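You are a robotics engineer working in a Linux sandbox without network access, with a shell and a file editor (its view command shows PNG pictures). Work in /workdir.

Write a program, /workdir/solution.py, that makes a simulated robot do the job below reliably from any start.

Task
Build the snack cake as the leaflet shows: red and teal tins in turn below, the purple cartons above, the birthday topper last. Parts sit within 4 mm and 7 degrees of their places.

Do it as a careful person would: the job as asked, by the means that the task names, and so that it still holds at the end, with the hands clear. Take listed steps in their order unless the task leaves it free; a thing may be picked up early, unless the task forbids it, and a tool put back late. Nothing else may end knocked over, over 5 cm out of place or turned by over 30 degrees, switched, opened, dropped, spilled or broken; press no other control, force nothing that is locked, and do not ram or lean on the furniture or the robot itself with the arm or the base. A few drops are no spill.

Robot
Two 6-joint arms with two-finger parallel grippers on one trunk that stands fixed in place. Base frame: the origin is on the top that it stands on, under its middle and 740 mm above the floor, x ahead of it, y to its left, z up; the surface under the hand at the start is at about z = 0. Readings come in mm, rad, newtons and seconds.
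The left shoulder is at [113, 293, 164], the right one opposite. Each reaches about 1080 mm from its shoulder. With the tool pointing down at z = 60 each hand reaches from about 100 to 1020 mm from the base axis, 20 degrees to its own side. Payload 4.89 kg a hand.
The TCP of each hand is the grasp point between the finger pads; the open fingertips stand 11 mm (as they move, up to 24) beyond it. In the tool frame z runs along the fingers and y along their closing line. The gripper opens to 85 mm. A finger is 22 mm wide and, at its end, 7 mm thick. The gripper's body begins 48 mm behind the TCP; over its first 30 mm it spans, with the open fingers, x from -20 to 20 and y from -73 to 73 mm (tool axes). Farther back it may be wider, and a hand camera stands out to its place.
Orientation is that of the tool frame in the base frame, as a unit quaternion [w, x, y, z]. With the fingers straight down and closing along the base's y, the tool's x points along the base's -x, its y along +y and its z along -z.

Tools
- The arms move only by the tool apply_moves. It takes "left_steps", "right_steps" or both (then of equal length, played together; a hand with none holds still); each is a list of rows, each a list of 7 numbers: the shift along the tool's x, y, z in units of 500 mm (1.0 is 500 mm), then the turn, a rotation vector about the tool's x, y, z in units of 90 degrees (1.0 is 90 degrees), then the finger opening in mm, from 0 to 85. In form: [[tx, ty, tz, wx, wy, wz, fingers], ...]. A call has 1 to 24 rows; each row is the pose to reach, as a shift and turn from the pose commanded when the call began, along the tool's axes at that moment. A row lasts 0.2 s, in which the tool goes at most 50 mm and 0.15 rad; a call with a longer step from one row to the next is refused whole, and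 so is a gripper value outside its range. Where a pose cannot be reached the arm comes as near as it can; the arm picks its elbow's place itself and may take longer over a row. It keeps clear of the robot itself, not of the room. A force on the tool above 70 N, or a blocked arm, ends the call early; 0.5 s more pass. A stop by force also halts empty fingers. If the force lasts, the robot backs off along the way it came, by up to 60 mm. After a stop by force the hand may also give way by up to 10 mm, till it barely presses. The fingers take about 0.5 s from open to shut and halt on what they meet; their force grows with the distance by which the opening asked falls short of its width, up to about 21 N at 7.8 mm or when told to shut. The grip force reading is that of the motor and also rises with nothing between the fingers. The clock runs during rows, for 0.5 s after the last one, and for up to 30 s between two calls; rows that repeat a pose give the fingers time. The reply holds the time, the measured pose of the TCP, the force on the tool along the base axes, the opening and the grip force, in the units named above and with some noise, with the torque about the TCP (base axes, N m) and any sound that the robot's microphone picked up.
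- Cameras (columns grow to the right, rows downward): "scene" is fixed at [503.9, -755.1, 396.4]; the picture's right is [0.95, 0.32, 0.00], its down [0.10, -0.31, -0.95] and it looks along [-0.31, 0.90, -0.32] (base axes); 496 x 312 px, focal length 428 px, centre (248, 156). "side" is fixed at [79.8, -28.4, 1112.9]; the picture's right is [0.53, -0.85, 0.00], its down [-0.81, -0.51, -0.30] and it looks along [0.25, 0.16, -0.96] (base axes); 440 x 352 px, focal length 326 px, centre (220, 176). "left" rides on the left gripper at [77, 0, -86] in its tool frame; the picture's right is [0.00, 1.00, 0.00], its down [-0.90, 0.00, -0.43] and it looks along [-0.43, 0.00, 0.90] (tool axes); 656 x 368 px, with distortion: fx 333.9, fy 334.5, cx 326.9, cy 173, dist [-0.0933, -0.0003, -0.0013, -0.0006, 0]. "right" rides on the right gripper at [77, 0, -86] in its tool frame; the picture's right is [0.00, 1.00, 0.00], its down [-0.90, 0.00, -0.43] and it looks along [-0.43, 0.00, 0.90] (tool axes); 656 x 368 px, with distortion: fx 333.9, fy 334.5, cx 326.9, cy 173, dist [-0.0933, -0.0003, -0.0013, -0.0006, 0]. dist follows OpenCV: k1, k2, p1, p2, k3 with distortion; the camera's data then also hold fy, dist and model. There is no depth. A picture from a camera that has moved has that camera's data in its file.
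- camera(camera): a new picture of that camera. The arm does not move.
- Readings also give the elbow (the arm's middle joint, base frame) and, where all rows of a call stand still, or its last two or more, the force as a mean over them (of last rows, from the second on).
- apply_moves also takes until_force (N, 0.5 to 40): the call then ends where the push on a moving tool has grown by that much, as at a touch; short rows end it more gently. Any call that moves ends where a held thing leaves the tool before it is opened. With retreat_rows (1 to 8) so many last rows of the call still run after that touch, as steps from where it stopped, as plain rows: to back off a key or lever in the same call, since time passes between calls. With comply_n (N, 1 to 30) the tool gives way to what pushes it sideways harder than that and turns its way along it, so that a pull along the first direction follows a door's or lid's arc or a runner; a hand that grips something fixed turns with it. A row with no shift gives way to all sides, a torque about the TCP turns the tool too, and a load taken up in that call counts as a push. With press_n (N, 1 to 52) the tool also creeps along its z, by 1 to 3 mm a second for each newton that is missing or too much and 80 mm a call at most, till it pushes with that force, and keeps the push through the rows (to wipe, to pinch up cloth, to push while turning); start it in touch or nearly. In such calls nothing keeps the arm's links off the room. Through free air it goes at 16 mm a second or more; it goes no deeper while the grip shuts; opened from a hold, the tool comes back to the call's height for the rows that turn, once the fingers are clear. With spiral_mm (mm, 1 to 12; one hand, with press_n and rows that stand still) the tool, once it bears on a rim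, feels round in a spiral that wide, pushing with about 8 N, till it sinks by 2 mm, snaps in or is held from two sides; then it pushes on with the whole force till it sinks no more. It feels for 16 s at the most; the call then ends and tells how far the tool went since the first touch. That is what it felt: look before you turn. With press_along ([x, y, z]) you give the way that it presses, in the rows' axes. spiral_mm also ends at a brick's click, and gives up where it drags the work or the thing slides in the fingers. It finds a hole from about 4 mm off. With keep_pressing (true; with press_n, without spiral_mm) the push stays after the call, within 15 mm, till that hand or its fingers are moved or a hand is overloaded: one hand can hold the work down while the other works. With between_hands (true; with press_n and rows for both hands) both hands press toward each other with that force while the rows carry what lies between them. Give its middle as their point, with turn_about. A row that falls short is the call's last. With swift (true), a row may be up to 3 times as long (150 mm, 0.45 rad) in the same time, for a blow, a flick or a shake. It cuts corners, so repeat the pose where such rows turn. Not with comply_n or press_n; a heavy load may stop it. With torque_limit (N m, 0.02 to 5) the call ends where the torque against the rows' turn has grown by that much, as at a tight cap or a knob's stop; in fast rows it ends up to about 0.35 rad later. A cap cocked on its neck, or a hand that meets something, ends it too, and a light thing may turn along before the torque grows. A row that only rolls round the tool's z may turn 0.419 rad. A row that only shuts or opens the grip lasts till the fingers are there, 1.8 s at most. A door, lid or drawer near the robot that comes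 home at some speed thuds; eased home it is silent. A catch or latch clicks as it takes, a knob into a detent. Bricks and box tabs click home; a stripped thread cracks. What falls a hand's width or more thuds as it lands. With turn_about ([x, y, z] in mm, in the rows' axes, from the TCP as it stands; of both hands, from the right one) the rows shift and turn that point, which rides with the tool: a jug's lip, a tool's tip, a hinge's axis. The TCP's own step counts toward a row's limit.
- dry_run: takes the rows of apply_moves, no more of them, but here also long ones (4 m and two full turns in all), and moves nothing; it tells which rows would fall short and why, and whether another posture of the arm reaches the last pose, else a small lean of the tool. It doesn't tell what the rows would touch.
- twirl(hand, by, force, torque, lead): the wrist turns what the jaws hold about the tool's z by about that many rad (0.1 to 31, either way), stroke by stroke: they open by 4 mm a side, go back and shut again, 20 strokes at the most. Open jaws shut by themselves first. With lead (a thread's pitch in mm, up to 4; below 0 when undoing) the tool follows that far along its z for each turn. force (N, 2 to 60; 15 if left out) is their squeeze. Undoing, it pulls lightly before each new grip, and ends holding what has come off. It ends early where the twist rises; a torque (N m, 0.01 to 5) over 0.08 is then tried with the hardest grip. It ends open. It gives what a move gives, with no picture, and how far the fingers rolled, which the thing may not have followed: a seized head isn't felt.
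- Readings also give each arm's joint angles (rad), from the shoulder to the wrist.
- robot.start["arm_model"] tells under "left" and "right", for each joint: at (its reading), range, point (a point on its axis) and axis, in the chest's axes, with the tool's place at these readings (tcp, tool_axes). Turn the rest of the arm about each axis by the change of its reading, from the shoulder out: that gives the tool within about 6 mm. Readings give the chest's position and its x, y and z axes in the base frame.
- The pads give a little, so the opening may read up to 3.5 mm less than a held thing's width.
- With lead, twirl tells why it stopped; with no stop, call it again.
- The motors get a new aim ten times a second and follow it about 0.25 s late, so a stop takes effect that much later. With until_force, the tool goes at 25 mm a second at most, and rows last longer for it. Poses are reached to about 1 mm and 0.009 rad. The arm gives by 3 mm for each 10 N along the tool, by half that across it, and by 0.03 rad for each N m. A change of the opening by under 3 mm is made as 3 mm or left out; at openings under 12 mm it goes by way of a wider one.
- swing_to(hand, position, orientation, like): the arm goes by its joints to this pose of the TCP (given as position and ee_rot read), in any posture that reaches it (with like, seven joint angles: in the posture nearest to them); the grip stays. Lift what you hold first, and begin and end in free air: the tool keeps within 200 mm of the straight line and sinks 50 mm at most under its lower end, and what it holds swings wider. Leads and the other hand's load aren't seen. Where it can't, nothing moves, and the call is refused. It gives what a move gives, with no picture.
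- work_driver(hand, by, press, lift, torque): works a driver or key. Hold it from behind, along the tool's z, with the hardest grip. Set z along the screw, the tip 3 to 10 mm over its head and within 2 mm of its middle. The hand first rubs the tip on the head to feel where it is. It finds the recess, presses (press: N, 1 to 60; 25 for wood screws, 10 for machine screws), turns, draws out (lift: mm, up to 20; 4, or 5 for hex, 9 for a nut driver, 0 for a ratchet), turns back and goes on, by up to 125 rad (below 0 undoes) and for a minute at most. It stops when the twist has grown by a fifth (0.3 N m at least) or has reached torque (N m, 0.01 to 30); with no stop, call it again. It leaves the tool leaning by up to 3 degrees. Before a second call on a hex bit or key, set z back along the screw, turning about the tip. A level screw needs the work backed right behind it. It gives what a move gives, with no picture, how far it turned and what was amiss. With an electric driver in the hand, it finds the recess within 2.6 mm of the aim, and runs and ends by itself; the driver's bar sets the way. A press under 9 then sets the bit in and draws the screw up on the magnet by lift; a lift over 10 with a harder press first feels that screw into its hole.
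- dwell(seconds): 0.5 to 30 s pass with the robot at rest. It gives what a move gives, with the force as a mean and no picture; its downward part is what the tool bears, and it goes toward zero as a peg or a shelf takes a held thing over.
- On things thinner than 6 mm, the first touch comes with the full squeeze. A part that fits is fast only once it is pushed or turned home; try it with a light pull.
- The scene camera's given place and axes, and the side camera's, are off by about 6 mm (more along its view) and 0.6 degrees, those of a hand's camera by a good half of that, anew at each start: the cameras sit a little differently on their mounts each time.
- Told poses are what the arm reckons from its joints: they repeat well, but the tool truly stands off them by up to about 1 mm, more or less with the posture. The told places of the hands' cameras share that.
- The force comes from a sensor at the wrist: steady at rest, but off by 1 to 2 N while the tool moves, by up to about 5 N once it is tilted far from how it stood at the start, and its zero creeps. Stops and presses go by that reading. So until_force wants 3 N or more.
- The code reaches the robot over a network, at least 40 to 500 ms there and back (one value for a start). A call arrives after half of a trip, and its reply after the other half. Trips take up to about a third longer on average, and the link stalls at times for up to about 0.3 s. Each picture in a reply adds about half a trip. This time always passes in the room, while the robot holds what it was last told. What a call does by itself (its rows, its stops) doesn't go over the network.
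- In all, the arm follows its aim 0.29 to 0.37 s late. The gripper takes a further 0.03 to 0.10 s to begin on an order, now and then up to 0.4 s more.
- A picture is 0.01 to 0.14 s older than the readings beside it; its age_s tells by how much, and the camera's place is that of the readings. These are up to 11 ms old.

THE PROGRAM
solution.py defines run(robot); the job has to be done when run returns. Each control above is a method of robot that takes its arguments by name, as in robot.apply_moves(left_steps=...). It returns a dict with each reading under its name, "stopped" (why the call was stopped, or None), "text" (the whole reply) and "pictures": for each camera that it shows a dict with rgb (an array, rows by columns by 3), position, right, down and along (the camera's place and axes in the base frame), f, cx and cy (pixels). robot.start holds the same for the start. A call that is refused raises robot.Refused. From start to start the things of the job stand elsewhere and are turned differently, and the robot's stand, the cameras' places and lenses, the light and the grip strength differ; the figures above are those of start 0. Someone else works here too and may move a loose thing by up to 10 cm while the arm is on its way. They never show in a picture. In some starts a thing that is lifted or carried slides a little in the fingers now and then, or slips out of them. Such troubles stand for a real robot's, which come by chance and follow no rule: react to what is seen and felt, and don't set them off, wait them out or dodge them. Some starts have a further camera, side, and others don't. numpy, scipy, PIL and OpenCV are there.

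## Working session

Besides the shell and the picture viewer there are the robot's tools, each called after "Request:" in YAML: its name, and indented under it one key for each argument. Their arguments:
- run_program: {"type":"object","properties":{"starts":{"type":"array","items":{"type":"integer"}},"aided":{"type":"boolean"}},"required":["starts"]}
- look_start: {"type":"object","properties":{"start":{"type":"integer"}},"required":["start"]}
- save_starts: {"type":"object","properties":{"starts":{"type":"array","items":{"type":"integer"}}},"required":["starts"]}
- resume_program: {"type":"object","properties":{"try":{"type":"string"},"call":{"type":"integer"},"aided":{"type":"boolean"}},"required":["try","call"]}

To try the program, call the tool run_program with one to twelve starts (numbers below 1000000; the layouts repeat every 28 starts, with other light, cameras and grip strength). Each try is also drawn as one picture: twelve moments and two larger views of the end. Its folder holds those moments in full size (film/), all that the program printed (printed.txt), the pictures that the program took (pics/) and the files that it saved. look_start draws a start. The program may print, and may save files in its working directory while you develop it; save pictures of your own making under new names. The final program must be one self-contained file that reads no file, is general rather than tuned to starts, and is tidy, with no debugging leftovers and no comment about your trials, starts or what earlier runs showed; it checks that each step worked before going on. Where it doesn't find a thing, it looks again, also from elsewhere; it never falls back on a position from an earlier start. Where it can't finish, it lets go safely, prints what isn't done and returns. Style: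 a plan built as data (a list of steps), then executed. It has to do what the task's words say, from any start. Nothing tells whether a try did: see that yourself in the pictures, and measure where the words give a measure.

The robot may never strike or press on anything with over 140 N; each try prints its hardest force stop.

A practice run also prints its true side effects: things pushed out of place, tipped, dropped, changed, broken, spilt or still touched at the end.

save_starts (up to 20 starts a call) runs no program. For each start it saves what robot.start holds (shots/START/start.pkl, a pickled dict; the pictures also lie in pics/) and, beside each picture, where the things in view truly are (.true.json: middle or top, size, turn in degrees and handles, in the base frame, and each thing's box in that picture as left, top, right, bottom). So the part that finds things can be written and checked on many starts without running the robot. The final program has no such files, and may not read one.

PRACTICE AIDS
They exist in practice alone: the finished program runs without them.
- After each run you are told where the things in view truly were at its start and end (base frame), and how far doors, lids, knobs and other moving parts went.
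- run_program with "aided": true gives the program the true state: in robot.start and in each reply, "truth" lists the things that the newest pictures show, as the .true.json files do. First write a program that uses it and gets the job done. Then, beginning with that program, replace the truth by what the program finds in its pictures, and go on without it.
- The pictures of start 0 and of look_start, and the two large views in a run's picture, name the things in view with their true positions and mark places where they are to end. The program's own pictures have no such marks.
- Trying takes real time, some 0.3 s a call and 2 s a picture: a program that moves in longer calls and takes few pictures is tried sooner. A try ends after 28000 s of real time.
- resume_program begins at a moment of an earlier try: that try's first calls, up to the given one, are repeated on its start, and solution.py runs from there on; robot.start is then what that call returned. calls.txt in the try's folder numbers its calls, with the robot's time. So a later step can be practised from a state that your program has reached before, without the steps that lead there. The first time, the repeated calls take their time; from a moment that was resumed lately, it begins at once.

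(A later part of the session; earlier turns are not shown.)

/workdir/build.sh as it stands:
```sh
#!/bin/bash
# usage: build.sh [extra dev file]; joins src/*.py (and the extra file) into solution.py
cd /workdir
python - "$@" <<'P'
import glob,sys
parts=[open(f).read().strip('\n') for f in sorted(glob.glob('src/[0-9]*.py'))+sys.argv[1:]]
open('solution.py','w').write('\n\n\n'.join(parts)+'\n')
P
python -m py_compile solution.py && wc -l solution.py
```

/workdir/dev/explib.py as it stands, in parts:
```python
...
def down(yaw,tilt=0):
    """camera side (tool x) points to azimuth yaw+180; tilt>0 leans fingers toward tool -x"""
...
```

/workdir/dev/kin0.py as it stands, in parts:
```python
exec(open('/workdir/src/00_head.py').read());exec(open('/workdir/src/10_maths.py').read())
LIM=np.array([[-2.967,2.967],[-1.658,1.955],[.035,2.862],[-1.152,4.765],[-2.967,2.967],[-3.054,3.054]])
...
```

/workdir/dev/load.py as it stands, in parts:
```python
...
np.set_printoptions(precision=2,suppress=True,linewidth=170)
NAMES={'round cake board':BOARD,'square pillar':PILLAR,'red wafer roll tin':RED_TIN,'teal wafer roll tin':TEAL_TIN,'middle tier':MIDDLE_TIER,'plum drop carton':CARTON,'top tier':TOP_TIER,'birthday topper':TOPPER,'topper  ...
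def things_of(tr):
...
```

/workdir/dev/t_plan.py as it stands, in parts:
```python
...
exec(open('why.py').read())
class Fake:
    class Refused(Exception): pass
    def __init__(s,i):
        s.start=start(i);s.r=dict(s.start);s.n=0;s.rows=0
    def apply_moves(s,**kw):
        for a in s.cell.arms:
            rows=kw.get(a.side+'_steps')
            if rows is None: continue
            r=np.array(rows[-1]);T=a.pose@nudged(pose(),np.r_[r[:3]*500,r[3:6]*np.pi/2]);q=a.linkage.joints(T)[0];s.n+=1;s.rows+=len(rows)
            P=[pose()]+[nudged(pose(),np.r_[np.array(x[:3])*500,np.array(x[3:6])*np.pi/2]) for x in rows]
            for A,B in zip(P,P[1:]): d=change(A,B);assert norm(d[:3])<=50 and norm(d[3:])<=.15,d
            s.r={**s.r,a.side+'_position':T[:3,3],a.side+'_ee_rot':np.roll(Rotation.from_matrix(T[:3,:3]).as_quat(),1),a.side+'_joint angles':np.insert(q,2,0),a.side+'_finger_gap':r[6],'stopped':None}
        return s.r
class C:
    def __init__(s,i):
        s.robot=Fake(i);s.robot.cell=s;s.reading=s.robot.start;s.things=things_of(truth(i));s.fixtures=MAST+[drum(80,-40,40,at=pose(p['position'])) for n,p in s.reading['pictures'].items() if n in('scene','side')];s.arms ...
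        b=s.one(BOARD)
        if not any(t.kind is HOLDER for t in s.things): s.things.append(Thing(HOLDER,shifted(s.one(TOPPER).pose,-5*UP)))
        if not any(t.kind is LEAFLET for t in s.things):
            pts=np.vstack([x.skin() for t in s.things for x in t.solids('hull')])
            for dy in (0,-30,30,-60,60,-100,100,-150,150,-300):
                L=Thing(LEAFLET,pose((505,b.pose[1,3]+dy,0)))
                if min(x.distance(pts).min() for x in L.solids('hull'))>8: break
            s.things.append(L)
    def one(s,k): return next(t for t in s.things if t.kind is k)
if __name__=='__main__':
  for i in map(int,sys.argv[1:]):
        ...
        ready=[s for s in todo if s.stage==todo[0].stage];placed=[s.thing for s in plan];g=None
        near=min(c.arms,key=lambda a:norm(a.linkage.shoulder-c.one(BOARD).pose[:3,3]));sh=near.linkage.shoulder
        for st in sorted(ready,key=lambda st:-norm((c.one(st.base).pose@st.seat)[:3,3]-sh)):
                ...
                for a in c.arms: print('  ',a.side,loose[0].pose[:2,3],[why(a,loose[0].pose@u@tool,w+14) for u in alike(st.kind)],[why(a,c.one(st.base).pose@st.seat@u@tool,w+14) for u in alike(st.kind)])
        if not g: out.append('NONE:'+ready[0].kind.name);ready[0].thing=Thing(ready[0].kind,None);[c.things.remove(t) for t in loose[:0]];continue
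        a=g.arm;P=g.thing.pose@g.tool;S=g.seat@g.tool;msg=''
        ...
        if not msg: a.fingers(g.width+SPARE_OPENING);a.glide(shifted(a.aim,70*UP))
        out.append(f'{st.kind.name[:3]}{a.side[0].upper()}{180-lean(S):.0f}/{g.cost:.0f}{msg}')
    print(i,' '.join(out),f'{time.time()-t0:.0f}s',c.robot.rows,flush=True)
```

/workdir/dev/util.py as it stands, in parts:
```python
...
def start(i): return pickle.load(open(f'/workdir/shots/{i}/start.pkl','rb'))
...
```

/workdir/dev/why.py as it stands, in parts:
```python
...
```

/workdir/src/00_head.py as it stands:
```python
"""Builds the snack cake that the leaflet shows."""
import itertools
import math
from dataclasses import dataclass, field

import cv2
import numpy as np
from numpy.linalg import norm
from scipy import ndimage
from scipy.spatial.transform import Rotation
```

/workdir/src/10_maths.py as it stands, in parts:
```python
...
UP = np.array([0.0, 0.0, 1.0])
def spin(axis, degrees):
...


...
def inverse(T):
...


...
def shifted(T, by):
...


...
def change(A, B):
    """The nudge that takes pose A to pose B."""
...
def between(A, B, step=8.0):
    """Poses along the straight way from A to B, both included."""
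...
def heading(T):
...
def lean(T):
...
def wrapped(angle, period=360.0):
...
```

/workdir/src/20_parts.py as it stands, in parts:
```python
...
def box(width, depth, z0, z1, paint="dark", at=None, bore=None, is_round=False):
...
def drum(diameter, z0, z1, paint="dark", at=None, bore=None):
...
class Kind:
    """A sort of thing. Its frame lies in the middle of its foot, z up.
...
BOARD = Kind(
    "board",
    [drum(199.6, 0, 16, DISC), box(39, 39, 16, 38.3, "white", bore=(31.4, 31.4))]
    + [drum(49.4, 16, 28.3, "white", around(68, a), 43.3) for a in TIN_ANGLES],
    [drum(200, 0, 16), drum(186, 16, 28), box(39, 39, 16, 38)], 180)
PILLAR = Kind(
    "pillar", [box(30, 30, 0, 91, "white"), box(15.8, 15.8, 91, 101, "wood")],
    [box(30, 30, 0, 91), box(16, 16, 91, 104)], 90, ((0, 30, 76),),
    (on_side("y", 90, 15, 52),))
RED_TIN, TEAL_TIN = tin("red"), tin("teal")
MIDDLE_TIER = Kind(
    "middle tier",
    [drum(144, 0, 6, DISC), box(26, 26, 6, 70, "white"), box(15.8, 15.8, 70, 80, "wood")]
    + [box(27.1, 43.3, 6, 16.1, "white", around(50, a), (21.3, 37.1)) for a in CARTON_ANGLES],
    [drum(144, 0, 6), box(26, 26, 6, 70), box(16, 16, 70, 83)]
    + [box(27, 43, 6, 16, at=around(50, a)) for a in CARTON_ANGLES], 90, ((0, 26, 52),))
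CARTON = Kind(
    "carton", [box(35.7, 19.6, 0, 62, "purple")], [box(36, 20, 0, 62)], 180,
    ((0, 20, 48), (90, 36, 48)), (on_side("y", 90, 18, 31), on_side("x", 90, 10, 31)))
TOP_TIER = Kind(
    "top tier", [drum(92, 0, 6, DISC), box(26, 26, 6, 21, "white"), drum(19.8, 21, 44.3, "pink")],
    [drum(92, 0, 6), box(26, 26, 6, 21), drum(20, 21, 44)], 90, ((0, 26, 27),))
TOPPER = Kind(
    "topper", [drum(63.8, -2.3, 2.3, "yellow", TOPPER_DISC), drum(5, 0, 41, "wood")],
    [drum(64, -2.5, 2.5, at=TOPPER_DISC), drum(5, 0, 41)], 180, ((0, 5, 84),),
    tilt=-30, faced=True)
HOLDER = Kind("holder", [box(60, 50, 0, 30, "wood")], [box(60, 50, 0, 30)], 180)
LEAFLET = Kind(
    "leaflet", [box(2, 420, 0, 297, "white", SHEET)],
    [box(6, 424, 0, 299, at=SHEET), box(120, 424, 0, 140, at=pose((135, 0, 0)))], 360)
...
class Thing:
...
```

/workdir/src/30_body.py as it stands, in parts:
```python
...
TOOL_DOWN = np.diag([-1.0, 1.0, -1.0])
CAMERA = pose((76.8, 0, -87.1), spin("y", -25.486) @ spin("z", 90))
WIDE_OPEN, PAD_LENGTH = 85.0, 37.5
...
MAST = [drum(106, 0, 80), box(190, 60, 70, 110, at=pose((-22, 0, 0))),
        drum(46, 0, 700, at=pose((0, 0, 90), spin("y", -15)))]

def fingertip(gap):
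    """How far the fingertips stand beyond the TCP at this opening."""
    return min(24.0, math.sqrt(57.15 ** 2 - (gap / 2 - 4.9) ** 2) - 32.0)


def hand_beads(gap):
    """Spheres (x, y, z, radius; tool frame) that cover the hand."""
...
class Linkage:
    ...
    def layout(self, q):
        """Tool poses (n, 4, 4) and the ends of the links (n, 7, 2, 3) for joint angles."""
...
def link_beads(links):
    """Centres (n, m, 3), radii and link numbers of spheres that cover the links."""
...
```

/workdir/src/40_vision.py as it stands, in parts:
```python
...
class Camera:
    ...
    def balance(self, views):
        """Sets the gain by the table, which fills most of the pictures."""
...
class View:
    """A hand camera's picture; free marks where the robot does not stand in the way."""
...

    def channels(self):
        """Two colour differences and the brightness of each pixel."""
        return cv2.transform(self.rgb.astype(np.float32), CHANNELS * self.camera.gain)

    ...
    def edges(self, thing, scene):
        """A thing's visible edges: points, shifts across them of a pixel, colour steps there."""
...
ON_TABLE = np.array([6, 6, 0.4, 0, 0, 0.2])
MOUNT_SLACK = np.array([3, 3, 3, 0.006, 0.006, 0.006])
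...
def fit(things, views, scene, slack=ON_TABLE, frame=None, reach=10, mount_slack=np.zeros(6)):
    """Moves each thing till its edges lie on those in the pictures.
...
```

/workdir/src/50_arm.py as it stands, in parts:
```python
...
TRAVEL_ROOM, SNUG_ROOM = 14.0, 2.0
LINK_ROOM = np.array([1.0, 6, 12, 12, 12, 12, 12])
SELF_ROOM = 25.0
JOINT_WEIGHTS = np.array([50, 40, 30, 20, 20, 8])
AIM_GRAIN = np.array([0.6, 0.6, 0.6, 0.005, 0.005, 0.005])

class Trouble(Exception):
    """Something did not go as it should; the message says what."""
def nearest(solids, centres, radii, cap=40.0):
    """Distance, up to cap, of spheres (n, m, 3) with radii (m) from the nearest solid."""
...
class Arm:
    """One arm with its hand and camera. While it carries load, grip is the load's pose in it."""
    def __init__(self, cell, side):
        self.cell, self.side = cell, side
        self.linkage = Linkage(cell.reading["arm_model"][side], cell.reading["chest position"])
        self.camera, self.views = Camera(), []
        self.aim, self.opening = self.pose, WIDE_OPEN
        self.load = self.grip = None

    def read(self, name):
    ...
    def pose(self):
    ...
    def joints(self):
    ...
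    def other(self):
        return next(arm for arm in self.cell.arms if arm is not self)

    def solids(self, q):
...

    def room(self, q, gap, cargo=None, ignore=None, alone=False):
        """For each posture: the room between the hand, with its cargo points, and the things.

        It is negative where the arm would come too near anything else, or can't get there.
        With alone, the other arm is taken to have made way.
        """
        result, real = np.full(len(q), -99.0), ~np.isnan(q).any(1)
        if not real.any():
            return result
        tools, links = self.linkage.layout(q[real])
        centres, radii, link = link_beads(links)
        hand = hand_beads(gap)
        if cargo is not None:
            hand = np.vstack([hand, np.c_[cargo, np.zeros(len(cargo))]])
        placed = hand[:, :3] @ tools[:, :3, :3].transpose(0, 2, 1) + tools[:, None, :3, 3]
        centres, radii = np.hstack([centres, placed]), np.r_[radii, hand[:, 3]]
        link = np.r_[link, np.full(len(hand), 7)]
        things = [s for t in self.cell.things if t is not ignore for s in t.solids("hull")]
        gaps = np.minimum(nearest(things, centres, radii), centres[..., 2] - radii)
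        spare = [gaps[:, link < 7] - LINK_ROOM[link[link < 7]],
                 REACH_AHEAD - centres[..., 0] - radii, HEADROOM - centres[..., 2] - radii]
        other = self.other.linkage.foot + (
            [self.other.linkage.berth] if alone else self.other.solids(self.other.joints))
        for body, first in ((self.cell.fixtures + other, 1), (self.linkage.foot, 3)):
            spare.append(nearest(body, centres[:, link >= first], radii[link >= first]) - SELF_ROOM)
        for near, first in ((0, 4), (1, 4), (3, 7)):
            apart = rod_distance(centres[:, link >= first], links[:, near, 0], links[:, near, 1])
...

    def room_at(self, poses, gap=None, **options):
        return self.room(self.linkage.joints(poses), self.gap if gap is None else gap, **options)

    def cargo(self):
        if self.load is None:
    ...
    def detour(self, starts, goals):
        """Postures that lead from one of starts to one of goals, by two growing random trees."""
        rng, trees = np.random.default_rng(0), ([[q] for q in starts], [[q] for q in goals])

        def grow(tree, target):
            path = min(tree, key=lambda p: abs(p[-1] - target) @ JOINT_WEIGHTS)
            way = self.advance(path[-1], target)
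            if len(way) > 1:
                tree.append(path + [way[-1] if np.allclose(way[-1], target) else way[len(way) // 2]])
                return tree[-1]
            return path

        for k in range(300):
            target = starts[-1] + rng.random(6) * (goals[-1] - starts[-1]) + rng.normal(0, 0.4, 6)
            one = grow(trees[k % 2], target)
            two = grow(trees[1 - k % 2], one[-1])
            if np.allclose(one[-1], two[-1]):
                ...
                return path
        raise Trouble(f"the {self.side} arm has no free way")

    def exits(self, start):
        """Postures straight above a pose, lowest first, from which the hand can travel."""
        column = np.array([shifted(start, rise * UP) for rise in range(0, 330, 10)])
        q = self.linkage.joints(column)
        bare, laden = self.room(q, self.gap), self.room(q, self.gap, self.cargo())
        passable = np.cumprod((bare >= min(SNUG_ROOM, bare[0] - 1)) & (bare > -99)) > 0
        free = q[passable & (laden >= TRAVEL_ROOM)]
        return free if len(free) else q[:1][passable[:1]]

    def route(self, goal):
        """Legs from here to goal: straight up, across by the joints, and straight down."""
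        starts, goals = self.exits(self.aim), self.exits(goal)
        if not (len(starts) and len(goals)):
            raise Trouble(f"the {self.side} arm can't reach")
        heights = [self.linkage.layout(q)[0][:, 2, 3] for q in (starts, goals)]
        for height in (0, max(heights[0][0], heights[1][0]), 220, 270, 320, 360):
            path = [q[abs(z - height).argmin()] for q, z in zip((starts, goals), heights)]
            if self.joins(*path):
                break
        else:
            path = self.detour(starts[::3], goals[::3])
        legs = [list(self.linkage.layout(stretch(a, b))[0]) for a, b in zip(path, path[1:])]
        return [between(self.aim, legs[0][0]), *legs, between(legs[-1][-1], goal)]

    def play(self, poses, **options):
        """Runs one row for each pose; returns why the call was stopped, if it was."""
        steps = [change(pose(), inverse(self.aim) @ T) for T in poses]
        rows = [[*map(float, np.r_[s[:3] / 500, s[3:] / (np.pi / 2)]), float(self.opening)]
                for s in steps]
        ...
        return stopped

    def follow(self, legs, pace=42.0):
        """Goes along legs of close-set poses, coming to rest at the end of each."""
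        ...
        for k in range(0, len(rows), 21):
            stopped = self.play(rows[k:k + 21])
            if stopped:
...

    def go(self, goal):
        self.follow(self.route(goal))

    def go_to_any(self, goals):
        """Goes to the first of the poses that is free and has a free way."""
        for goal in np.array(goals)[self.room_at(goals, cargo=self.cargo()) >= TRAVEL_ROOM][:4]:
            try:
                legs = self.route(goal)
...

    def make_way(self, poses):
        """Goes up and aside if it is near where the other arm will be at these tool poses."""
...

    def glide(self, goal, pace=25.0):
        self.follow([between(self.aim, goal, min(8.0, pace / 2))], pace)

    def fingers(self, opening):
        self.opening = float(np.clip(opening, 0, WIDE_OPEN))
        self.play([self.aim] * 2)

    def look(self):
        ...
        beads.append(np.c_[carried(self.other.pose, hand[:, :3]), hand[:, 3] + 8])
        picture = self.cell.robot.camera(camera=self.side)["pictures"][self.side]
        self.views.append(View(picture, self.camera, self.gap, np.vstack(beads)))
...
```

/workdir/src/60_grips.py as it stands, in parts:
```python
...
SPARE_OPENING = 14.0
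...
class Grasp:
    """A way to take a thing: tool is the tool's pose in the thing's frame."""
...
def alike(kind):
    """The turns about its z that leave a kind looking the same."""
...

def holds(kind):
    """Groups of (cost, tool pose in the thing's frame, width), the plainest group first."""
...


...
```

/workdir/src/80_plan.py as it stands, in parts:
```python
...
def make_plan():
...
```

View /workdir/dev/a.png

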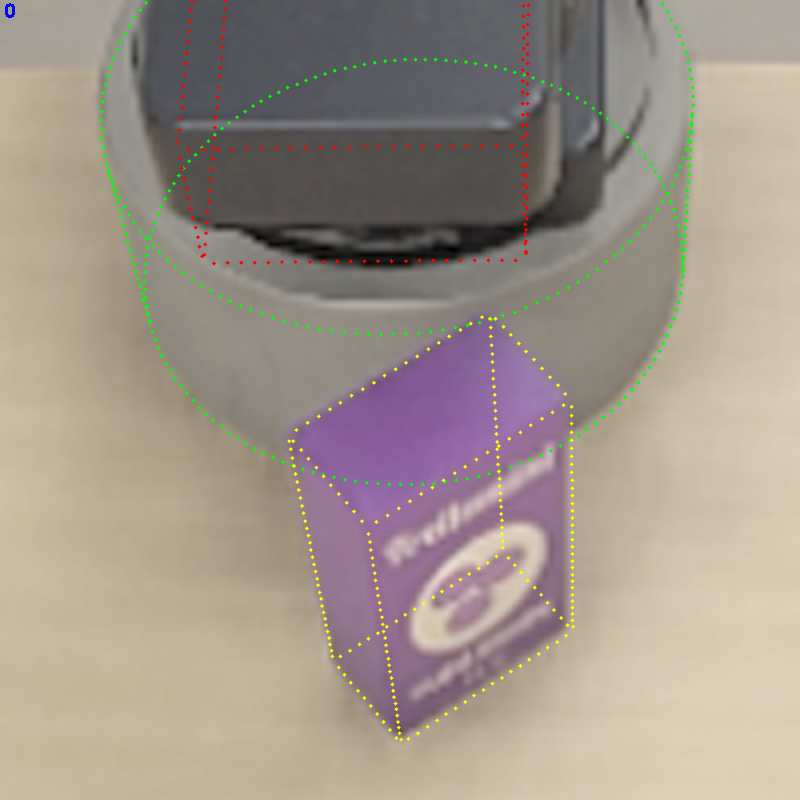

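```bash
cd /workdir; python - <<'E'
s=open('src/30_body.py').read()
a=s.index('MAST = ');b=s.index('def fingertip')
s=s[:a]+'''MAST = drum(46, 40, 700, at=pose((0, 0, 90), spin("y", -15)))
MAST_FOOT = [drum(100, 0, 47), drum(84, 47, 80), box(182, 52, 78, 100, at=pose((-26, 0, 0))),
             drum(46, 0, 40, at=pose((0, 0, 90), spin("y", -15)))]


'''+s[b:]
open('src/30_body.py','w').write(s)
s=open('src/50_arm.py').read()
a=s.index('    def exits(');b=s.index('    def route(')
s=s[:a]+'''    def exits(self, start):
        """Postures straight above or else behind a pose, from which the hand can travel."""
        for way, cargo in ((UP, None), (-start[:3, 2], self.cargo())):
            q = self.linkage.joints([shifted(start, far * way) for far in range(0, 330, 10)])
            room = self.room(q, self.gap, cargo)
            passable = np.cumprod((room >= np.minimum(SNUG_ROOM, room[0] - 1 + np.arange(len(q))))
                                  & (room > -99)) > 0
            free = q[passable & (self.room(q, self.gap, self.cargo()) >= TRAVEL_ROOM)]
            if len(free):
                return free
        return q[:1] if -99 < room[0] < 0 else q[:0]

    def free_pans(self):
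        """The range through which the shoulder can turn without brushing a thing."""
        q = np.tile(self.joints, (120, 1))
        q[:, 0] = np.linspace(*self.linkage.limits[0], len(q))
        centres, radii, link = link_beads(self.linkage.layout(q)[1])
        things = [solid for thing in self.cell.things for solid in thing.solids("hull")]
        shut = q[nearest(things, centres[:, link == 0], radii[link == 0]).min(1) < LINK_ROOM[0], 0]
        now = self.joints[0]
        return max(shut[shut < now - 0.06], default=-9), min(shut[shut > now + 0.06], default=9)

'''+s[b:]
s=s.replace('''    def route(self, goal):
        """Legs from here to goal: straight up, across by the joints, and straight down."""
        starts, goals = self.exits(self.aim), self.exits(goal)
''','''    def route(self, start, goal):
        """Legs between two poses: straight out, across by the joints, and straight in."""
        starts, goals = self.exits(start), self.exits(goal)
''').replace("[between(self.aim, legs[0][0])","[between(start, legs[0][0])").replace("self.route(goal)","self.route(self.aim, goal)")
open('src/50_arm.py','w').write(s)
s=open('src/60_grips.py').read()
a=s.index('def holds')
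s=s[:a]+'''def holds(kind, tilt):
    """(cost, tool pose in the thing's frame, width) of the holds with this tilt, either way."""
    for (turn, width, height), lean_by, back in itertools.product(
            kind.holds, {tilt, -tilt}, (0, 5, 10)):
        tool = pose((0, 0, height), spin("z", turn) @ TOOL_DOWN @ spin("y", lean_by))
        tool = tool @ pose((0, 0, PAD_LENGTH / 2 - fingertip(width) - back))
        yield (tilt + 3 * abs(lean_by - kind.tilt)) / 15 + back / 5, tool, width


def strain(arm, tools, width, thing, pans):
    """How awkward it is to stand at each tool pose and to work the fingers there."""
    tools = np.array(tools)
    q = arm.linkage.joints(tools)
    q[(q[:, 0] < pans[0]) | (q[:, 0] > pans[1])] = np.nan
    room = arm.room(q, width + SPARE_OPENING, alone=True)
    left = room >= SNUG_ROOM
    room[left] = np.minimum(room[left], arm.room(q[left], width, ignore=thing, alone=True))
    cost = 12 / np.maximum(room, 1) + (q[:, 5] / 2.2) ** 4 + (q[:, 2] - 1.8) ** 2
    cost += np.maximum(-tools[:, 1, 3] * np.sign(arm.linkage.shoulder[1]), 0) / 150
    return np.where(room >= SNUG_ROOM, cost, np.inf)


def grasps(arms, thing, seat):
    """The ways for one of the arms to take a thing and to set it on seat, the best first."""
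    kind, found = thing.kind, []
    turns, pans = alike(kind), {arm: arm.free_pans() for arm in arms}
    swing = np.array([[abs(wrapped(heading(seat @ b) - heading(thing.pose @ a))) for b in turns]
                      for a in turns])
    swing = swing / 180 + 20 * kind.faced * (swing > 90)
    for tilt in range(0, 90, 15):
        for (cost, tool, width), arm in itertools.product(holds(kind, tilt), arms):
            taking = strain(arm, [thing.pose @ t @ tool for t in turns], width, thing, pans[arm])
            if taking.min() == np.inf:
                continue
            setting = strain(arm, [seat @ t @ tool for t in turns], width, None, pans[arm])
            total = cost + taking[:, None] + setting + swing
            a, b = np.unravel_index(total.argmin(), total.shape)
            if total[a, b] < np.inf:
                found.append(Grasp(total[a, b], arm, thing, turns[a] @ tool, width,
                                   seat @ turns[b] @ inverse(turns[a])))
        found.sort(key=lambda grasp: grasp.cost)
        while found and found[0].cost < 3 + min(cost for cost, _, _ in holds(kind, tilt + 15)):
            yield found.pop(0)
    yield from found
'''
open('src/60_grips.py','w').write(s)
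s=open('dev/t_plan.py').read()
s=s.replace("s.fixtures=MAST+","s.fixtures=[MAST]+").replace("        b=s.one(BOARD)\n","""        b=s.one(BOARD)
        if i==9: s.things.append(Thing(CARTON,pose((148,241,0),spin('z',89))))
""").replace("for dy in (0,-30,30,-60,60,-100,100,-150,150,-300):\n                L=Thing(LEAFLET,pose((505,b.pose[1,3]+dy,0)))","for dx,dy in itertools.product((505,535),(0,-30,30,-60,60,-100,100,-150,150,-300)):\n                L=Thing(LEAFLET,pose((dx,b.pose[1,3]+dy,0)))").replace("            s.things.append(L)\n","            s.things.append(L)\n        s.things.append(Thing(Kind('stand',MAST_FOOT,MAST_FOOT,360),pose()))\n")
s=s.replace(">8: break",">15: break")
a=s.index("        near=min(");b=s.index("        if not g: out.append")
s=s[:a]+'''        near=min(c.arms,key=lambda a:norm(a.linkage.shoulder-c.one(BOARD).pose[:3,3]));sh=near.linkage.shoulder;rej=0
        for st in sorted(ready,key=lambda st:-norm((c.one(st.base).pose@st.seat)[:3,3]-sh)):
            loose=[t for t in c.things if t.kind is st.kind and t not in placed]
            az=lambda t:np.sign(sh[1])*math.atan2(t.pose[1,3]-sh[1],t.pose[0,3]-sh[0])
            for g in itertools.islice(heapq.merge(*[grasps(c.arms,t,c.one(st.base).pose@st.seat) for t in loose],key=lambda g:g.cost-W*max(az(g.thing),0)),12):
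                a=g.arm;P=g.thing.pose@g.tool;S=g.seat@g.tool
                try:
                    a.other.make_way([P,S]);a.fingers(g.width+SPARE_OPENING);a.route(a.aim,P);a.fingers(g.width)
                    c.things.remove(g.thing);a.load=g.thing;a.grip=inverse(g.tool);a.route(P,S);break
                except Trouble as e: rej+=1
                finally:
                    a.load=None
                    if g.thing not in c.things: c.things.append(g.thing)
            else: g=None
            if g: break
'''+s[b:]
s=s.replace("{g.cost:.0f}{msg}","{g.cost:.0f}{msg}{\"*\"*rej}").replace("class Fake:","import heapq\nW=float(os.environ.get('W',6))\nclass Fake:")
open('dev/t_plan.py','w').write(s)
E
cd dev; export V=1; (python t_plan.py 0 1 2 3 4 5 6 7 8 9 10 11 12 13 > /tmp/p1.txt 2>&1 &  python t_plan.py 14 15 16 17 18 19 20 21 22 23 24 25 26 27 > /tmp/p2.txt 2>&1; wait); echo; cat /tmp/p1.txt /tmp/p2.txt | cut -c1-230
```

```text
0 pilL0/3 teaL0/3 redL0/3 redL0/3 teaL0/3 teaL0/5 redL30/14 midR0/3 carL0/3 carL0/4 carR0/5 carR45/21 topL0/6 topL30/5 13s 918
1 pilL0/2 redL0/3 teaL0/3 teaL0/3 redL0/3 redL15/10 teaL0/4 midR0/3 carL0/3 carR0/4 carR0/4 carR30/15 topR0/6 topL30/7 7s 891
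2 pilL0/3 redL0/2 teaL0/3 teaL0/3 redL0/3 redL0/4 teaL30/13 midR0/3 carL0/3 carL0/3 carL0/4 carR0/4 topR15/10 topL30/5 8s 922
3 pilL0/3 teaL0/3 redL0/3 redL0/3 teaL0/2 teaL0/3 redL15/11 midL0/3 carL0/3 carL0/3 carL0/4 carR0/6 topR0/6 topL30/5 7s 865
4 pilL0/3 redL0/2 teaL0/2 teaL0/3 redL0/3 redL0/3 teaL0/4 midL0/3 carR0/3 carL0/3 carR15/8 carR45/18 topR0/7 topL30/6 7s 877
5 pilL0/3 teaL0/3 redR0/3 redL0/3 teaL0/3 teaL0/3 redL15/10 midR0/3 carR0/3 carR0/3 carR30/14 carR60/25 topR0/6 topL30/5 24s 918
6 pilL0/3 redL0/3 teaL0/3 teaL0/3 redL0/3 redL15/10 teaL0/4 midL0/3 carL0/3 carL0/4 carL15/9 carL30/14 topL0/6 topL30/5 6s 760
7 pilL0/3 redL0/2 teaL0/3 teaL0/3 redL0/3 redL15/8 teaL0/4 midR0/3 carR0/4 carR0/3 carR0/5 carR30/13 topR0/6 topL30/6 7s 751
8 pilL0/2 redL0/3 teaL0/3 teaL0/3 redL0/3 redL15/10 teaL0/4 midR0/3 carL0/4 carR0/3 carR0/3 carR0/4 topR0/6 topL30/5 7s 897
9 pilL15/7 teaL0/3 redL0/3 redL15/8 teaL0/3 teaL15/10 redL30/13 midL15/7 carL0/4 carL0/4 carL0/9 carL30/14 topL15/10 topL30/7 8s 882
10 pilL0/7 teaL0/3 redL0/3 redL0/3 teaL0/3 teaL0/4 redL15/10 midL0/3 carR0/5 carR0/4 carL15/11 carR45/24 topR0/8 topL30/6 10s 953
11 pilL30/14 teaL0/3 redL0/3 redL0/3 teaL0/3 teaL0/3 redL15/10 midL0/3 carL0/3 carL0/4 carL0/4 carL0/4 topL30/15 topL30/5 7s 811
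12 pilL0/3 redL0/2 teaL0/2 teaL0/3 redL0/3 redL0/5 teaL0/4 midR0/3 carL0/3 carR0/3 carR0/3 carR0/3 topR30/15 topL30/6 7s 800
13 pilL0/3 redL0/3 teaL0/4 teaL0/3 redL0/3 redL0/3 teaL0/4 midL0/3 carL0/3 carL0/4 carL45/20 carL45/21 topL0/6 topL30/6 10s 832
14 pilL0/3 redL0/3 teaR0/3 teaL15/7 redL0/3 redL15/8 teaL15/12 midL0/3 carL0/3 carR0/4 carR0/4 carR0/4 topR0/6 topL30/5 8s 891
15 pilL0/2 teaL0/2 redR0/3 redL0/3 teaL0/3 teaL15/7 redL0/4 midR0/3 carR0/3 carL0/3 carL0/3 carR0/4 topR15/11 topL30/5 7s 890
16 pilL0/3 redL0/2 teaL0/3 teaL0/3 redL0/3 redL0/4 teaL0/4 midR0/3 carL0/3 carR0/3 carR0/3 carR30/14 topR0/6 topL30/5 7s 795
17 pilL0/3 teaL0/3 redL0/3 redL0/3 teaL0/3 teaL30/13 redL0/4 midR0/3 carL0/3 carR0/4 carR0/4 carR45/21 topR0/6 topL30/6 7s 843
18 pilL15/7 redL0/3 teaL0/3 teaL0/3 redL0/4 redL15/8 teaL15/9 midL0/3 carL0/3 carL0/4 carL0/4 carL0/4 topL0/6 topL30/6 7s 800
19 pilL0/2 teaL0/2 redL0/3 redL0/3 teaL0/3 teaL15/8 redL0/4 midR0/3 carR0/3 carR0/4 carR0/4 carR0/6 topR0/5 topL30/5 6s 771
20 pilL0/2 redL0/2 teaL0/2 teaL0/3 redL0/3 redL0/4 teaL0/4 midR0/3 carR0/3 carR0/3 carR0/3 carR0/4 topR0/6 topL30/5 6s 767
21 pilL15/7***** teaL0/2 redL0/3 redL0/3 teaL0/3 teaL0/3 redL0/4 midR0/3 carR0/3 carL0/3 carR0/4 carR0/6 topR15/11 topL30/5 7s 889
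22 pilL0/3 teaL0/3 redL0/3 redL0/3 teaL0/3 teaL0/3 redL30/13 midL0/3 carR0/4 carR0/4 carR0/4 carR0/4 topR0/6 topL30/5 7s 825
23 pilL15/7 redL0/2 teaL0/3 teaL0/3 redL0/2 redL0/4 teaL0/4 midR0/3 carR0/3 carR0/4 carR0/4 carR15/8 topR0/6 topL30/5 7s 771
24 pilL0/3 redL0/2 teaR0/2 teaL0/3 redL0/3 redL15/8 teaL0/4 midR0/3 carR0/3 carR0/4 carR0/4 carR45/21 topR0/6 topL15/7** 9s 839
25 pilL0/3 teaL0/2 redL0/3 redL0/3 teaL0/3 teaL0/3 redL0/4 midR0/3 carR0/3 carL0/3 carR0/6 carR30/16 topR0/6 topL30/5 8s 855
26 pilL0/3 redL0/2 teaL0/2 teaL0/3 redL0/3 redL0/4 teaL0/4 midR0/3 carR0/4 carR0/6 carL30/15 carR45/16 topR0/6 topL30/6 8s 822
27 pilL0/3 teaL0/2 redL0/3 redL0/3 teaL0/3 teaL0/5 redL0/4 midR0/3 carR0/3 carR0/4 carR0/9 carR30/13 topR0/6 topL30/6 7s 806
```

```bash
cd /workdir; python - <<'E'
s=open('src/00_head.py').read()
s=s.replace("import itertools\n","import copy\nimport heapq\nimport itertools\n")
open('src/00_head.py','w').write(s)
s=open('src/40_vision.py').read()
s=s.replace('''    def channels(self):''','''    def imagined(self, tool):
        """The view that the same camera would have from another tool pose."""
        view = copy.copy(self)
        view.told = tool @ CAMERA
        return view

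    def channels(self):''')
open('src/40_vision.py','w').write(s)
s=open('src/50_arm.py').read()
s=s.replace('''    def follow(self, legs, pace=42.0):''','''    def follow(self, legs, pace=42.0, **options):''').replace('''self.play(rows[k:k + 21])''','''self.play(rows[k:k + 21], **options)''')
s=s.replace('''    def glide(self, goal, pace=25.0):
        self.follow([between(self.aim, goal, min(8.0, pace / 2))], pace)
''','''    def glide(self, goal, pace=25.0, **options):
        self.follow([between(self.aim, goal, min(8.0, pace / 2))], pace, **options)
''')
s=s.replace('''        for goal in np.array(goals)[self.room_at(goals, cargo=self.cargo()) >= TRAVEL_ROOM][:4]:
''','''        for goal in self.open_among(goals)[:4]:
''').replace('''    def go_to_any(self''','''    def open_among(self, poses):
        return np.array(poses)[self.room_at(poses, cargo=self.cargo()) >= TRAVEL_ROOM]

    def go_to_any(self''').replace('''        self.follow(self.route(self.aim, goal))
''','''        self.follow(self.route(self.aim, goal))
''')
s=s.replace('''        raise Trouble(f"the {self.side} arm has no free way")

    def make_way''','''        raise Trouble(f"the {self.side} arm has no free place to go")

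    def make_way''')
open('src/50_arm.py','w').write(s)
E
cat > src/70_cell.py <<'E'
# ---------------------------------------------------------------- looking at the table

STAND = Kind("mast foot", MAST_FOOT, MAST_FOOT, 360)
UNSEEN = Kind("unseen", [], [box(240, 1700, 0, 285, at=pose((590, 200, 0))),
                             box(470, 1700, 0, 95, at=pose((235, 200, 0)))], 360)
SWEEPS = ([((350, y, 0), 450, 0, 90) for y in range(-430, 900, 140)],
          [((x, y, 0), 430, 15, 0) for x in (170, 500) for y in range(-400, 900, 300)])


def aimed(point, distance, slant, turn):
    """The tool pose whose camera has point in its clearest part, slant off the vertical."""
    looking = spin("z", turn) @ TOOL_DOWN @ spin("y", 16 - slant)
    ray = spin("y", -16) @ UP
    return pose(point - looking @ (CAMERA[:3, 3] + distance * ray), looking)


class Cell:
    """The robot, and what it knows of the things on the table."""

    def __init__(self, robot):
        self.robot, self.reading = robot, robot.start
        self.things = [Thing(STAND, pose())]
        self.fixtures = [MAST] + [drum(80, -40, 40, at=pose(picture["position"]))
                                  for name, picture in robot.start["pictures"].items()
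                                  if name not in ("left", "right")]
        self.arms = [Arm(self, side) for side in ("left", "right")]

    def all(self, kind):
        return [thing for thing in self.things if thing.kind is kind]

    def scene(self):
        return self.things + [arm.load for arm in self.arms if arm.load]

    def nearest_arm(self, point):
        return min(self.arms, key=lambda arm: norm(arm.linkage.shoulder - point))

    def glance(self, point, distance, slant, turn):
        """A picture of a point, as nearly from the wanted side as the nearer arm can take it."""
        point = np.array(point, float)
        arm = self.nearest_arm(point)
        ways = list(itertools.product((0, 15, 30), range(0, 360, 30), (1, 0.85)))
        goals = [aimed(point, distance * share, slant + more, turn + by) for more, by, share in ways]
        travel = abs(arm.linkage.joints(goals) - arm.joints) @ JOINT_WEIGHTS
        cost = travel / 4 + [more + abs(wrapped(by, 180)) / 2 + 99 * (1 - share) for more, by, share in ways]
        goals = [goals[k] for k in np.argsort(cost)]
        arm.other.make_way(goals[:1])
        arm.go_to_any(goals)
        return arm.look()

    def vantage(self, arm, thing, near):
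        """A picture of a thing from a pose above near that shows much of it."""
        offsets = [(x, y, z) for z in (0, 40, 90) for x in (0, -50, 50, 110) for y in (0, -60, 60, -120, 120)]
        ahead = spin("z", heading(near @ pose(turn=spin("z", 90))) - 90)
        goals, merits = arm.open_among([shifted(near, ahead @ by) for by in offsets]), []
        blank = View(self.robot.start["pictures"][arm.side], arm.camera, arm.gap, np.zeros((0, 4)))
        for goal in goals:
            if arm.load:
                arm.load.pose = goal @ arm.grip
            points = blank.imagined(goal).edges(thing, self.scene())[0]
            merits.append(math.log(len(points) + 1) - norm(change(near, goal)[:3]) / 150)
        arm.go_to_any(goals[np.argsort(merits)[::-1]])
        return arm.look()

    def survey(self):
        unseen = Thing(UNSEEN, pose())
        self.things.append(unseen)
        for sweep in SWEEPS[:1]:
            for look in sweep:
                try:
                    self.glance(*look)
                except Trouble as trouble:
                    print("no look at", look, trouble)
        self.things.remove(unseen)
        for arm in self.arms:
            arm.camera.balance(arm.views)
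        self.detect()

    def calibrate(self, arm):
        """Learns how a camera sits on its hand, by turning the hand over a large part."""
        target = min(self.all(BOARD) + self.all(MIDDLE_TIER),
                     key=lambda t: abs(norm(t.pose[:3, 3] - arm.linkage.shoulder) - 520))
        x, y, _ = target.pose[:3, 3] - arm.linkage.shoulder
        above = target.pose[:3, 3] + 145 * UP
        goals = [pose(above + rise * UP, spin("z", math.degrees(math.atan2(y, x)) + turn) @ TOOL_DOWN)
                 for turn, rise in ((0, 110), (-115, 0), (0, 0), (115, 0))]
        arm.other.make_way(goals)
        for goal in goals:
            try:
                arm.go_to_any([shifted(goal, rise * UP) for rise in (0, 40, 80)])
                arm.look()
            except Trouble as trouble:
                print("no look", trouble)
        things = [t for t in self.things if t.kind in (BOARD, MIDDLE_TIER, TOP_TIER)]
        for reach in (8, 5):
            score = fit(things, arm.views, self.things, ON_TABLE / 2, reach=reach, mount_slack=MOUNT_SLACK)
        print("mount", arm.side, score, np.round(change(pose(), arm.camera.mount) * (1, 1, 1, 1e3, 1e3, 1e3), 1))
E
cat > src/90_build.py <<'E'
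# ---------------------------------------------------------------- building

IN_HAND = np.array([4, 0.3, 4, 0.004, 0.08, 0.008])
ON_CAKE = np.array([3, 3, 1.5, 0.01, 0.01, 0.05])
TOUCH = 4.0


class Builder:
    def __init__(self, robot, plan):
        self.cell, self.plan = Cell(robot), plan

    def loose(self, kind):
        return [t for t in self.cell.all(kind) if all(t is not step.thing for step in self.plan)]

    def base(self, step):
        return self.cell.all(step.base)[0]

    def seat(self, step):
        return self.base(step).pose @ step.seat

    def choose(self, steps):
        """The next step and a grasp for it; what a shoulder could get in the way of goes first."""
        shoulder = self.cell.nearest_arm(self.cell.all(BOARD)[0].pose[:3, 3]).linkage.shoulder

        def rank(grasp):
            x, y, _ = (grasp.thing.pose[:3, 3] - shoulder) * np.sign(shoulder)
            return grasp.cost - 6 * max(math.atan2(y, x), 0)

        for step in sorted(steps, key=lambda s: -norm(self.seat(s)[:3, 3] - shoulder)):
            offers = [grasps(self.cell.arms, t, self.seat(step)) for t in self.loose(step.kind)]
            for grasp in itertools.islice(heapq.merge(*offers, key=rank), 12):
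                if self.has_way(grasp):
                    return step, grasp
        raise Trouble("no arm can bring it to its place")

    def has_way(self, grasp):
        arm, thing = grasp.arm, grasp.thing
        taking, setting = thing.pose @ grasp.tool, grasp.seat @ grasp.tool
        arm.other.make_way([taking, setting])
        trial = copy.copy(arm)
        try:
            trial.opening = grasp.width + SPARE_OPENING
            trial.route(arm.aim, taking)
            trial.opening, trial.load, trial.grip = grasp.width, thing, inverse(grasp.tool)
            trial.route(taking, setting)
        except Trouble:
            return False
        return True

    def take(self, grasp):
        arm, thing, cell = grasp.arm, grasp.thing, self.cell
        arm.fingers(grasp.width + SPARE_OPENING)
        tool = thing.pose @ grasp.tool
        view = cell.vantage(arm, thing, tool @ pose(-70 * UP))
        before = thing.pose
        score = fit([thing], [view], cell.scene(), reach=14)
        log("see", thing.kind.name, score, change(before, thing.pose))
        if score[0] < 0.5:
            raise Trouble("it is no longer where it was")
        legs = arm.route(arm.aim, thing.pose @ grasp.tool)
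        arm.follow(legs[:-1])
        arm.follow(legs[-1:], 12, until_force=6)
        view, before = arm.look(), thing.pose
        score = fit([thing], [view], cell.scene(), reach=14)
        log("near", score, change(before, thing.pose))
        arm.fingers(grasp.width - 9)
        log("gap", arm.gap, arm.read("grasp_force"))
        if abs(arm.gap + 1 - grasp.width) > 3.5:
            raise Trouble("the fingers did not close on it")
        arm.load, arm.grip = thing, inverse(grasp.tool)

    def check_load(self, arm, view):
        before = arm.grip
        score = fit([arm.load], [view], self.cell.scene(), IN_HAND, view.tool, reach=24)
        arm.grip = inverse(view.tool) @ arm.load.pose
        log("load", score, change(pose(), arm.grip @ inverse(before)))

    def check_base(self, step, view):
        base = self.base(step)
        before = base.pose
        score = fit([base], [view], self.cell.scene(), ON_TABLE / 2 if base.kind is BOARD else ON_CAKE)
        log("base", score, change(before, base.pose))
        if score[1] < 25 or score[0] < 0.5:
            base.pose = before

    def set_down(self, step, grasp):
        arm, cell = grasp.arm, self.cell
        turn = inverse(self.seat(step)) @ grasp.seat
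        turn = min(alike(step.kind), key=lambda t: abs(wrapped(heading(t) - heading(turn)))) if step.kind.period else pose(turn=spin("z", heading(turn)))

        def tool(height):
            return shifted(self.seat(step) @ turn, height * UP) @ inverse(arm.grip)

        view = cell.vantage(arm, self.base(step), tool(step.depth + 18))
        self.check_load(arm, view)
        self.check_base(step, view)
        arm.go(tool(step.depth + 6))
        view = arm.look()
        self.check_load(arm, view)
        self.check_base(step, view)
        self.insert(arm, step, tool)
        step.thing = arm.load
        step.thing.pose = self.seat(step) @ turn
        arm.fingers(grasp.width + SPARE_OPENING)
        arm.load = None
        view = cell.vantage(arm, step.thing, arm.aim @ pose(-60 * UP))
        before = step.thing.pose
        score = fit([step.thing], [view], cell.scene(), ON_CAKE)
        log("placed", score, change(before, step.thing.pose))

    def insert(self, arm, step, tool):
        arm.glide(tool(step.depth + 3))
        log("aim", change(arm.pose @ arm.grip, tool(step.depth + 3) @ arm.grip))
        way = between(arm.aim, tool(-4), 2.0)[1:]
        stopped = arm.play(way, until_force=TOUCH)
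        height = (arm.pose @ arm.grip)[2, 3] - self.seat(step)[2, 3]
        log("touch", stopped, height, arm.read("force"), arm.read("moment"))
        if height > 3:
            down = arm.aim[:3, :3].T @ -UP
            stopped = arm.play([arm.aim] * 3, press_n=8, spiral_mm=4, press_along=list(map(float, down)))
            height = (arm.pose @ arm.grip)[2, 3] - self.seat(step)[2, 3]
            log("spiral", stopped, height, arm.read("force"), arm.read("moment"), self.cell.reading["text"][-300:])

    def run(self):
        cell = self.cell
        cell.survey()
        for arm in cell.arms:
            cell.calibrate(arm)
        for stage in sorted({step.stage for step in self.plan}):
            while True:
                steps = [s for s in self.plan if s.stage == stage and not s.thing]
                if not steps:
                    break
                step, grasp = self.choose(steps)
                log("==", step.kind.name, grasp.arm.side, grasp.cost, 180 - lean(grasp.tool), cell.reading["clock"])
                self.take(grasp)
                self.set_down(step, grasp)


def run(robot):
    Builder(robot, make_plan()).run()
E
python - <<'E'
s=open('/workdir/src/50_arm.py').read()
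s=s.replace('''        things = [s for t in self.cell.things if t is not ignore for s in t.solids("hull")]
''','''        things = [solid for thing in self.cell.things if thing not in (ignore, self.load)
                  for solid in thing.solids("hull")]
''')
s=s.replace('''        things = [solid for thing in self.cell.things for solid in thing.solids("hull")]
        shut''','''        things = [solid for thing in self.cell.things for solid in thing.solids("hull")]
        shut''')
s=s.replace('''    def room(self, q, gap, cargo=None, ignore=None, alone=False):''','''    def room(self, q, gap=None, cargo=None, ignore=None, alone=False):''')
s=s.replace("        hand = hand_beads(gap)\n","        hand = hand_beads(self.span if gap is None else gap)\n")
s=s.replace('''    def room_at(self, poses, gap=None, **options):
        return self.room(self.linkage.joints(poses), self.gap if gap is None else gap, **options)

''','')
s=s.replace("self.room(q, self.gap, self.cargo())","self.room(q, cargo=self.cargo())").replace("self.room(q, self.gap, cargo)","self.room(q, cargo=cargo)")
s=s.replace("        return np.array(poses)[self.room_at(poses, cargo=self.cargo()) >= TRAVEL_ROOM]","        room = self.room(self.linkage.joints(poses), cargo=self.cargo())\n        return np.array(poses)[room >= TRAVEL_ROOM]")
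s=s.replace('''        return next(arm for arm in self.cell.arms if arm is not self)
''','''        return next(arm for arm in self.cell.arms if arm.side != self.side)

    @property
    def span(self):
        """The gap that the fingers have, or will have once they have done as asked."""
        return self.opening + SQUEEZE if self.load else self.opening
''').replace("SELF_ROOM = 25.0\n","SELF_ROOM = 25.0\nSQUEEZE = 8.0\n")
s=s.replace("        self.opening = float(np.clip(opening, 0, WIDE_OPEN))\n","        self.opening = opening\n").replace("float(self.opening)]","max(float(self.opening), 0.0)]")
open('/workdir/src/50_arm.py','w').write(s)
s=open('/workdir/src/70_cell.py').read()
s=s.replace('''    def scene(self):
        return self.things + [arm.load for arm in self.arms if arm.load]

''','').replace("self.scene()","self.things")
open('/workdir/src/70_cell.py','w').write(s)
s=open('/workdir/src/90_build.py').read()
s=s.replace("cell.scene()","cell.things").replace("arm.fingers(grasp.width - 9)","arm.fingers(grasp.width - SQUEEZE)").replace("trial.opening, trial.load, trial.grip = grasp.width, thing, inverse(grasp.tool)","trial.opening = grasp.width - SQUEEZE\n            trial.load, trial.grip = thing, inverse(grasp.tool)")
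open('/workdir/src/90_build.py','w').write(s)
E
cat > dev/x_aid.py <<'E'
import pickle, traceback, time
np.set_printoptions(precision=2,suppress=True,linewidth=170)
def log(*a):
    def f(x):
        if isinstance(x,np.ndarray) and x.shape==(6,): return '['+' '.join('%.1f'%v for v in np.r_[x[:3],np.degrees(x[3:])])+']'
        if isinstance(x,tuple): return '/'.join(f(y) for y in x)
        return '%.2f'%x if isinstance(x,float) else str(x)
    LOG.append(' '.join(map(f,a)))
LOG=[];TRUTH={};VIEWS=[]
NAMES={'round cake board':BOARD,'square pillar':PILLAR,'red wafer roll tin':RED_TIN,'teal wafer roll tin':TEAL_TIN,'middle tier':MIDDLE_TIER,'plum drop carton':CARTON,'top tier':TOP_TIER,'birthday topper':TOPPER,'topper holder':HOLDER,'leaflet':LEAFLET}
class Spy:
    def __init__(s,r): s.r=r;s.start=r.start;s.Refused=r.Refused;s.note(r.start)
    def note(s,x):
        for t in x.get('truth') or []:
            if not any(n==t['name'] and norm(np.subtract(c,t['centre']))<15 for n,c in TRUTH): TRUTH[t['name'],tuple(t['centre'])]=t
        return x
    def __getattr__(s,n): return lambda **k:s.note(getattr(s.r,n)(**k))
def _detect(self):
    for t in TRUTH.values():
        k=NAMES.get(t['name'])
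        if k is None: continue
        T=pose((*t['centre'][:2],5 if k is TOPPER else 0),spin('z',t.get('yaw',0)))
        if k is LEAFLET: T=T@pose(turn=spin('z',90))@pose((-96.5,0,0))
        if k is BOARD and T[1,0]>0: T=T@pose(turn=spin('z',180))
        self.things.append(Thing(k,T))
    log('survey',len(TRUTH),self.reading['clock'])
    pickle.dump(list(TRUTH.values()),open('truth.pkl','wb'))
if 'detect' not in vars(Cell): Cell.detect=_detect
_look=Arm.look
def _look2(self):
    v=_look(self);VIEWS.append(dict(side=self.side,told=v.told,rgb=v.rgb,free=np.packbits(v.free),focal=v.focal,centre=v.centre,dist=v.dist,mount=v.camera.mount,gain=v.camera.gain,things=[(t.kind.name,t.pose,t is self.load) for t in self.cell.things]));LOG.append(f'#{len(VIEWS)-1}');return v
Arm.look=_look2
_run=run
def run(robot):
    try: _run(Spy(robot))
    except Exception: LOG.append(traceback.format_exc()[-900:]);print(LOG[-1][-200:])
    finally:
        open('log.txt','w').write('\n'.join(LOG).replace('\n#',' #')+'\n');pickle.dump(VIEWS,open('views.pkl','wb'))
E
./build.sh dev/x_aid.py
```

```text
1217 solution.py
```

Request:
run_program:
  starts: [1]
  aided: true

```text
start 1: the program ran to its end; ended at 118 s after 64 calls; force stops 0; side effects: cake tin4 broken; cake tin4 is still touched; picture: runs/009_start1/film.png
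truly, at the start (base frame, mm): round cake board middle [372.0, 93.0, 19.0], turned -147.0 degrees; square pillar middle [491.0, 276.0, 52.0], turned 25.0 degrees; red wafer roll tin middle [290.0, 319.0, 45.0], turned -23.0 degrees; teal wafer roll tin middle [327.0, 418.0, 45.0], turned -9.0 degrees; red wafer roll tin middle [207.0, 468.0, 45.0], turned 151.0 degrees; teal wafer roll tin middle [362.0, 527.0, 45.0], turned -22.0 degrees; red wafer roll tin middle [185.0, 162.0, 45.0], turned -161.0 degrees; teal wafer roll tin middle [384.0, 305.0, 45.0], turned 100.0 degrees; middle tier middle [396.0, -189.0, 42.0], turned -3.0 degrees; plum drop carton middle [129.0, 36.0, 31.0], turned 159.0 degrees; plum drop carton middle [100.0, -271.0, 31.0], turned 143.0 degrees; plum drop carton middle [105.0, -173.0, 31.0], turned 148.0 degrees; plum drop carton middle [250.0, -160.0, 31.0], turned -75.0 degrees; top tier middle [407.0, -347.0, 22.0], turned 96.0 degrees; birthday topper middle [428.0, 422.0, 57.0], turned -113.0 degrees; leaflet middle [624.0, 100.0, 133.0], turned -90.0 degrees
truly, at the end (base frame, mm): round cake board middle [372.0, 93.0, 19.0], turned -147.0 degrees; square pillar middle [372.0, 93.0, 68.0], turned 33.0 degrees; red wafer roll tin middle [290.0, 319.0, 45.0], turned -23.0 degrees; teal wafer roll tin middle [327.0, 418.0, 45.0], turned -9.0 degrees; red wafer roll tin middle [207.0, 468.0, 45.0], turned 151.0 degrees; teal wafer roll tin middle [362.0, 527.0, 45.0], turned -22.0 degrees; red wafer roll tin middle [184.0, 162.0, 45.0], turned -161.0 degrees; teal wafer roll tin middle [384.0, 305.0, 45.0], turned 100.0 degrees; middle tier middle [396.0, -189.0, 42.0], turned -3.0 degrees; plum drop carton middle [129.0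, 36.0, 31.0], turned 159.0 degrees; plum drop carton middle [100.0, -271.0, 31.0], turned 143.0 degrees; plum drop carton middle [105.0, -173.0, 31.0], turned 148.0 degrees; plum drop carton middle [250.0, -160.0, 31.0], turned -75.0 degrees; top tier middle [407.0, -347.0, 22.0], turned 96.0 degrees; birthday topper middle [428.0, 422.0, 57.0], turned -113.0 degrees; topper holder middle [428.0, 422.0, 15.0], turned 67.0 degrees
mount left (0.9559897735573412, 5476) [ 0.4 -2.4 -5.3 -0.1 -1.2 -1.2]
mount right (0.9782742681047766, 6490) [-2.2  1.7  0.6 -2.8 -2.8 -0.1]
172, in run
    self.take(grasp)
    ~~~~~~~~~^^^^^^^
  File "solution.py", line 1105, in take
    raise Trouble("the fingers did not close on it")
<run_path>.Trouble: the fingers did not close on it
```

```bash
cd /workdir; cat runs/009_start1/log.txt | head -30; tail -5 runs/009_start1/calls.txt | cut -c1-400
```

```text
#0 #1 #2 #3 #4 #5 #6 #7 #8 #9
survey 17 30.00 #10 #11 #12 #13 #14 #15 #16 #17
== pillar left 2.48 0.00 80.00 #18
see pillar 0.99/101 [-1.0 0.3 -0.1 0.0 0.0 0.4] #19
near 0.39/148 [-1.0 -0.3 -0.1 0.0 0.0 -0.1]
gap 30.00 24.5 #20
load 0.66/149 [0.4 0.0 -0.4 -0.3 -0.7 0.0]
base 0.97/933 [-1.4 -0.2 -0.3 0.0 0.0 -0.0] #21
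load 0.59/152 [0.4 -0.1 -0.2 0.2 0.0 -0.1]
base 0.96/953 [-0.0 -0.1 -0.2 0.0 0.0 0.0]
aim [0.0 -0.1 0.2 0.2 -0.1 -0.0]
touch stopped in row 15 (left hand): the force on the tool changed by as much as was asked; the commanded pose now lies on the row's line, as far along as the tool got 0.88 [0.1 0.2 1.1] [-0.03  0.02  0.02] #22
placed 0.79/173 [-1.5 -1.1 0.9 -0.5 0.2 -0.3]
== red tin left 2.64 0.00 106.00 #23
see red tin 0.71/261 [-0.9 0.1 -0.3 0.0 0.0 -0.0] #24
near 0.64/408 [0.2 0.0 -0.0 0.0 0.0 0.0]
gap 37.20 11.3
Traceback (most recent call last):
  File "solution.py", line 1214, in run
    try: _run(Spy(robot))
         ~~~~^^^^^^^^^^^^
  File "solution.py", line 1177, in run
    Builder(robot, make_plan()).run()
    ~~~~~~~~~~~~~~~~~~~~~~~~~~~~~~~^^
  File "solution.py", line 1172, in run
    self.take(grasp)
    ~~~~~~~~~^^^^^^^
  File "solution.py", line 1105, in take
    raise Trouble("the fingers did not close on it")
<run_path>.Trouble: the fingers did not close on it
60 111.1 s camera
61 112.5 s apply_moves
62 115.7 s apply_moves
63 115.8 s camera
64 117.7 s apply_moves
```

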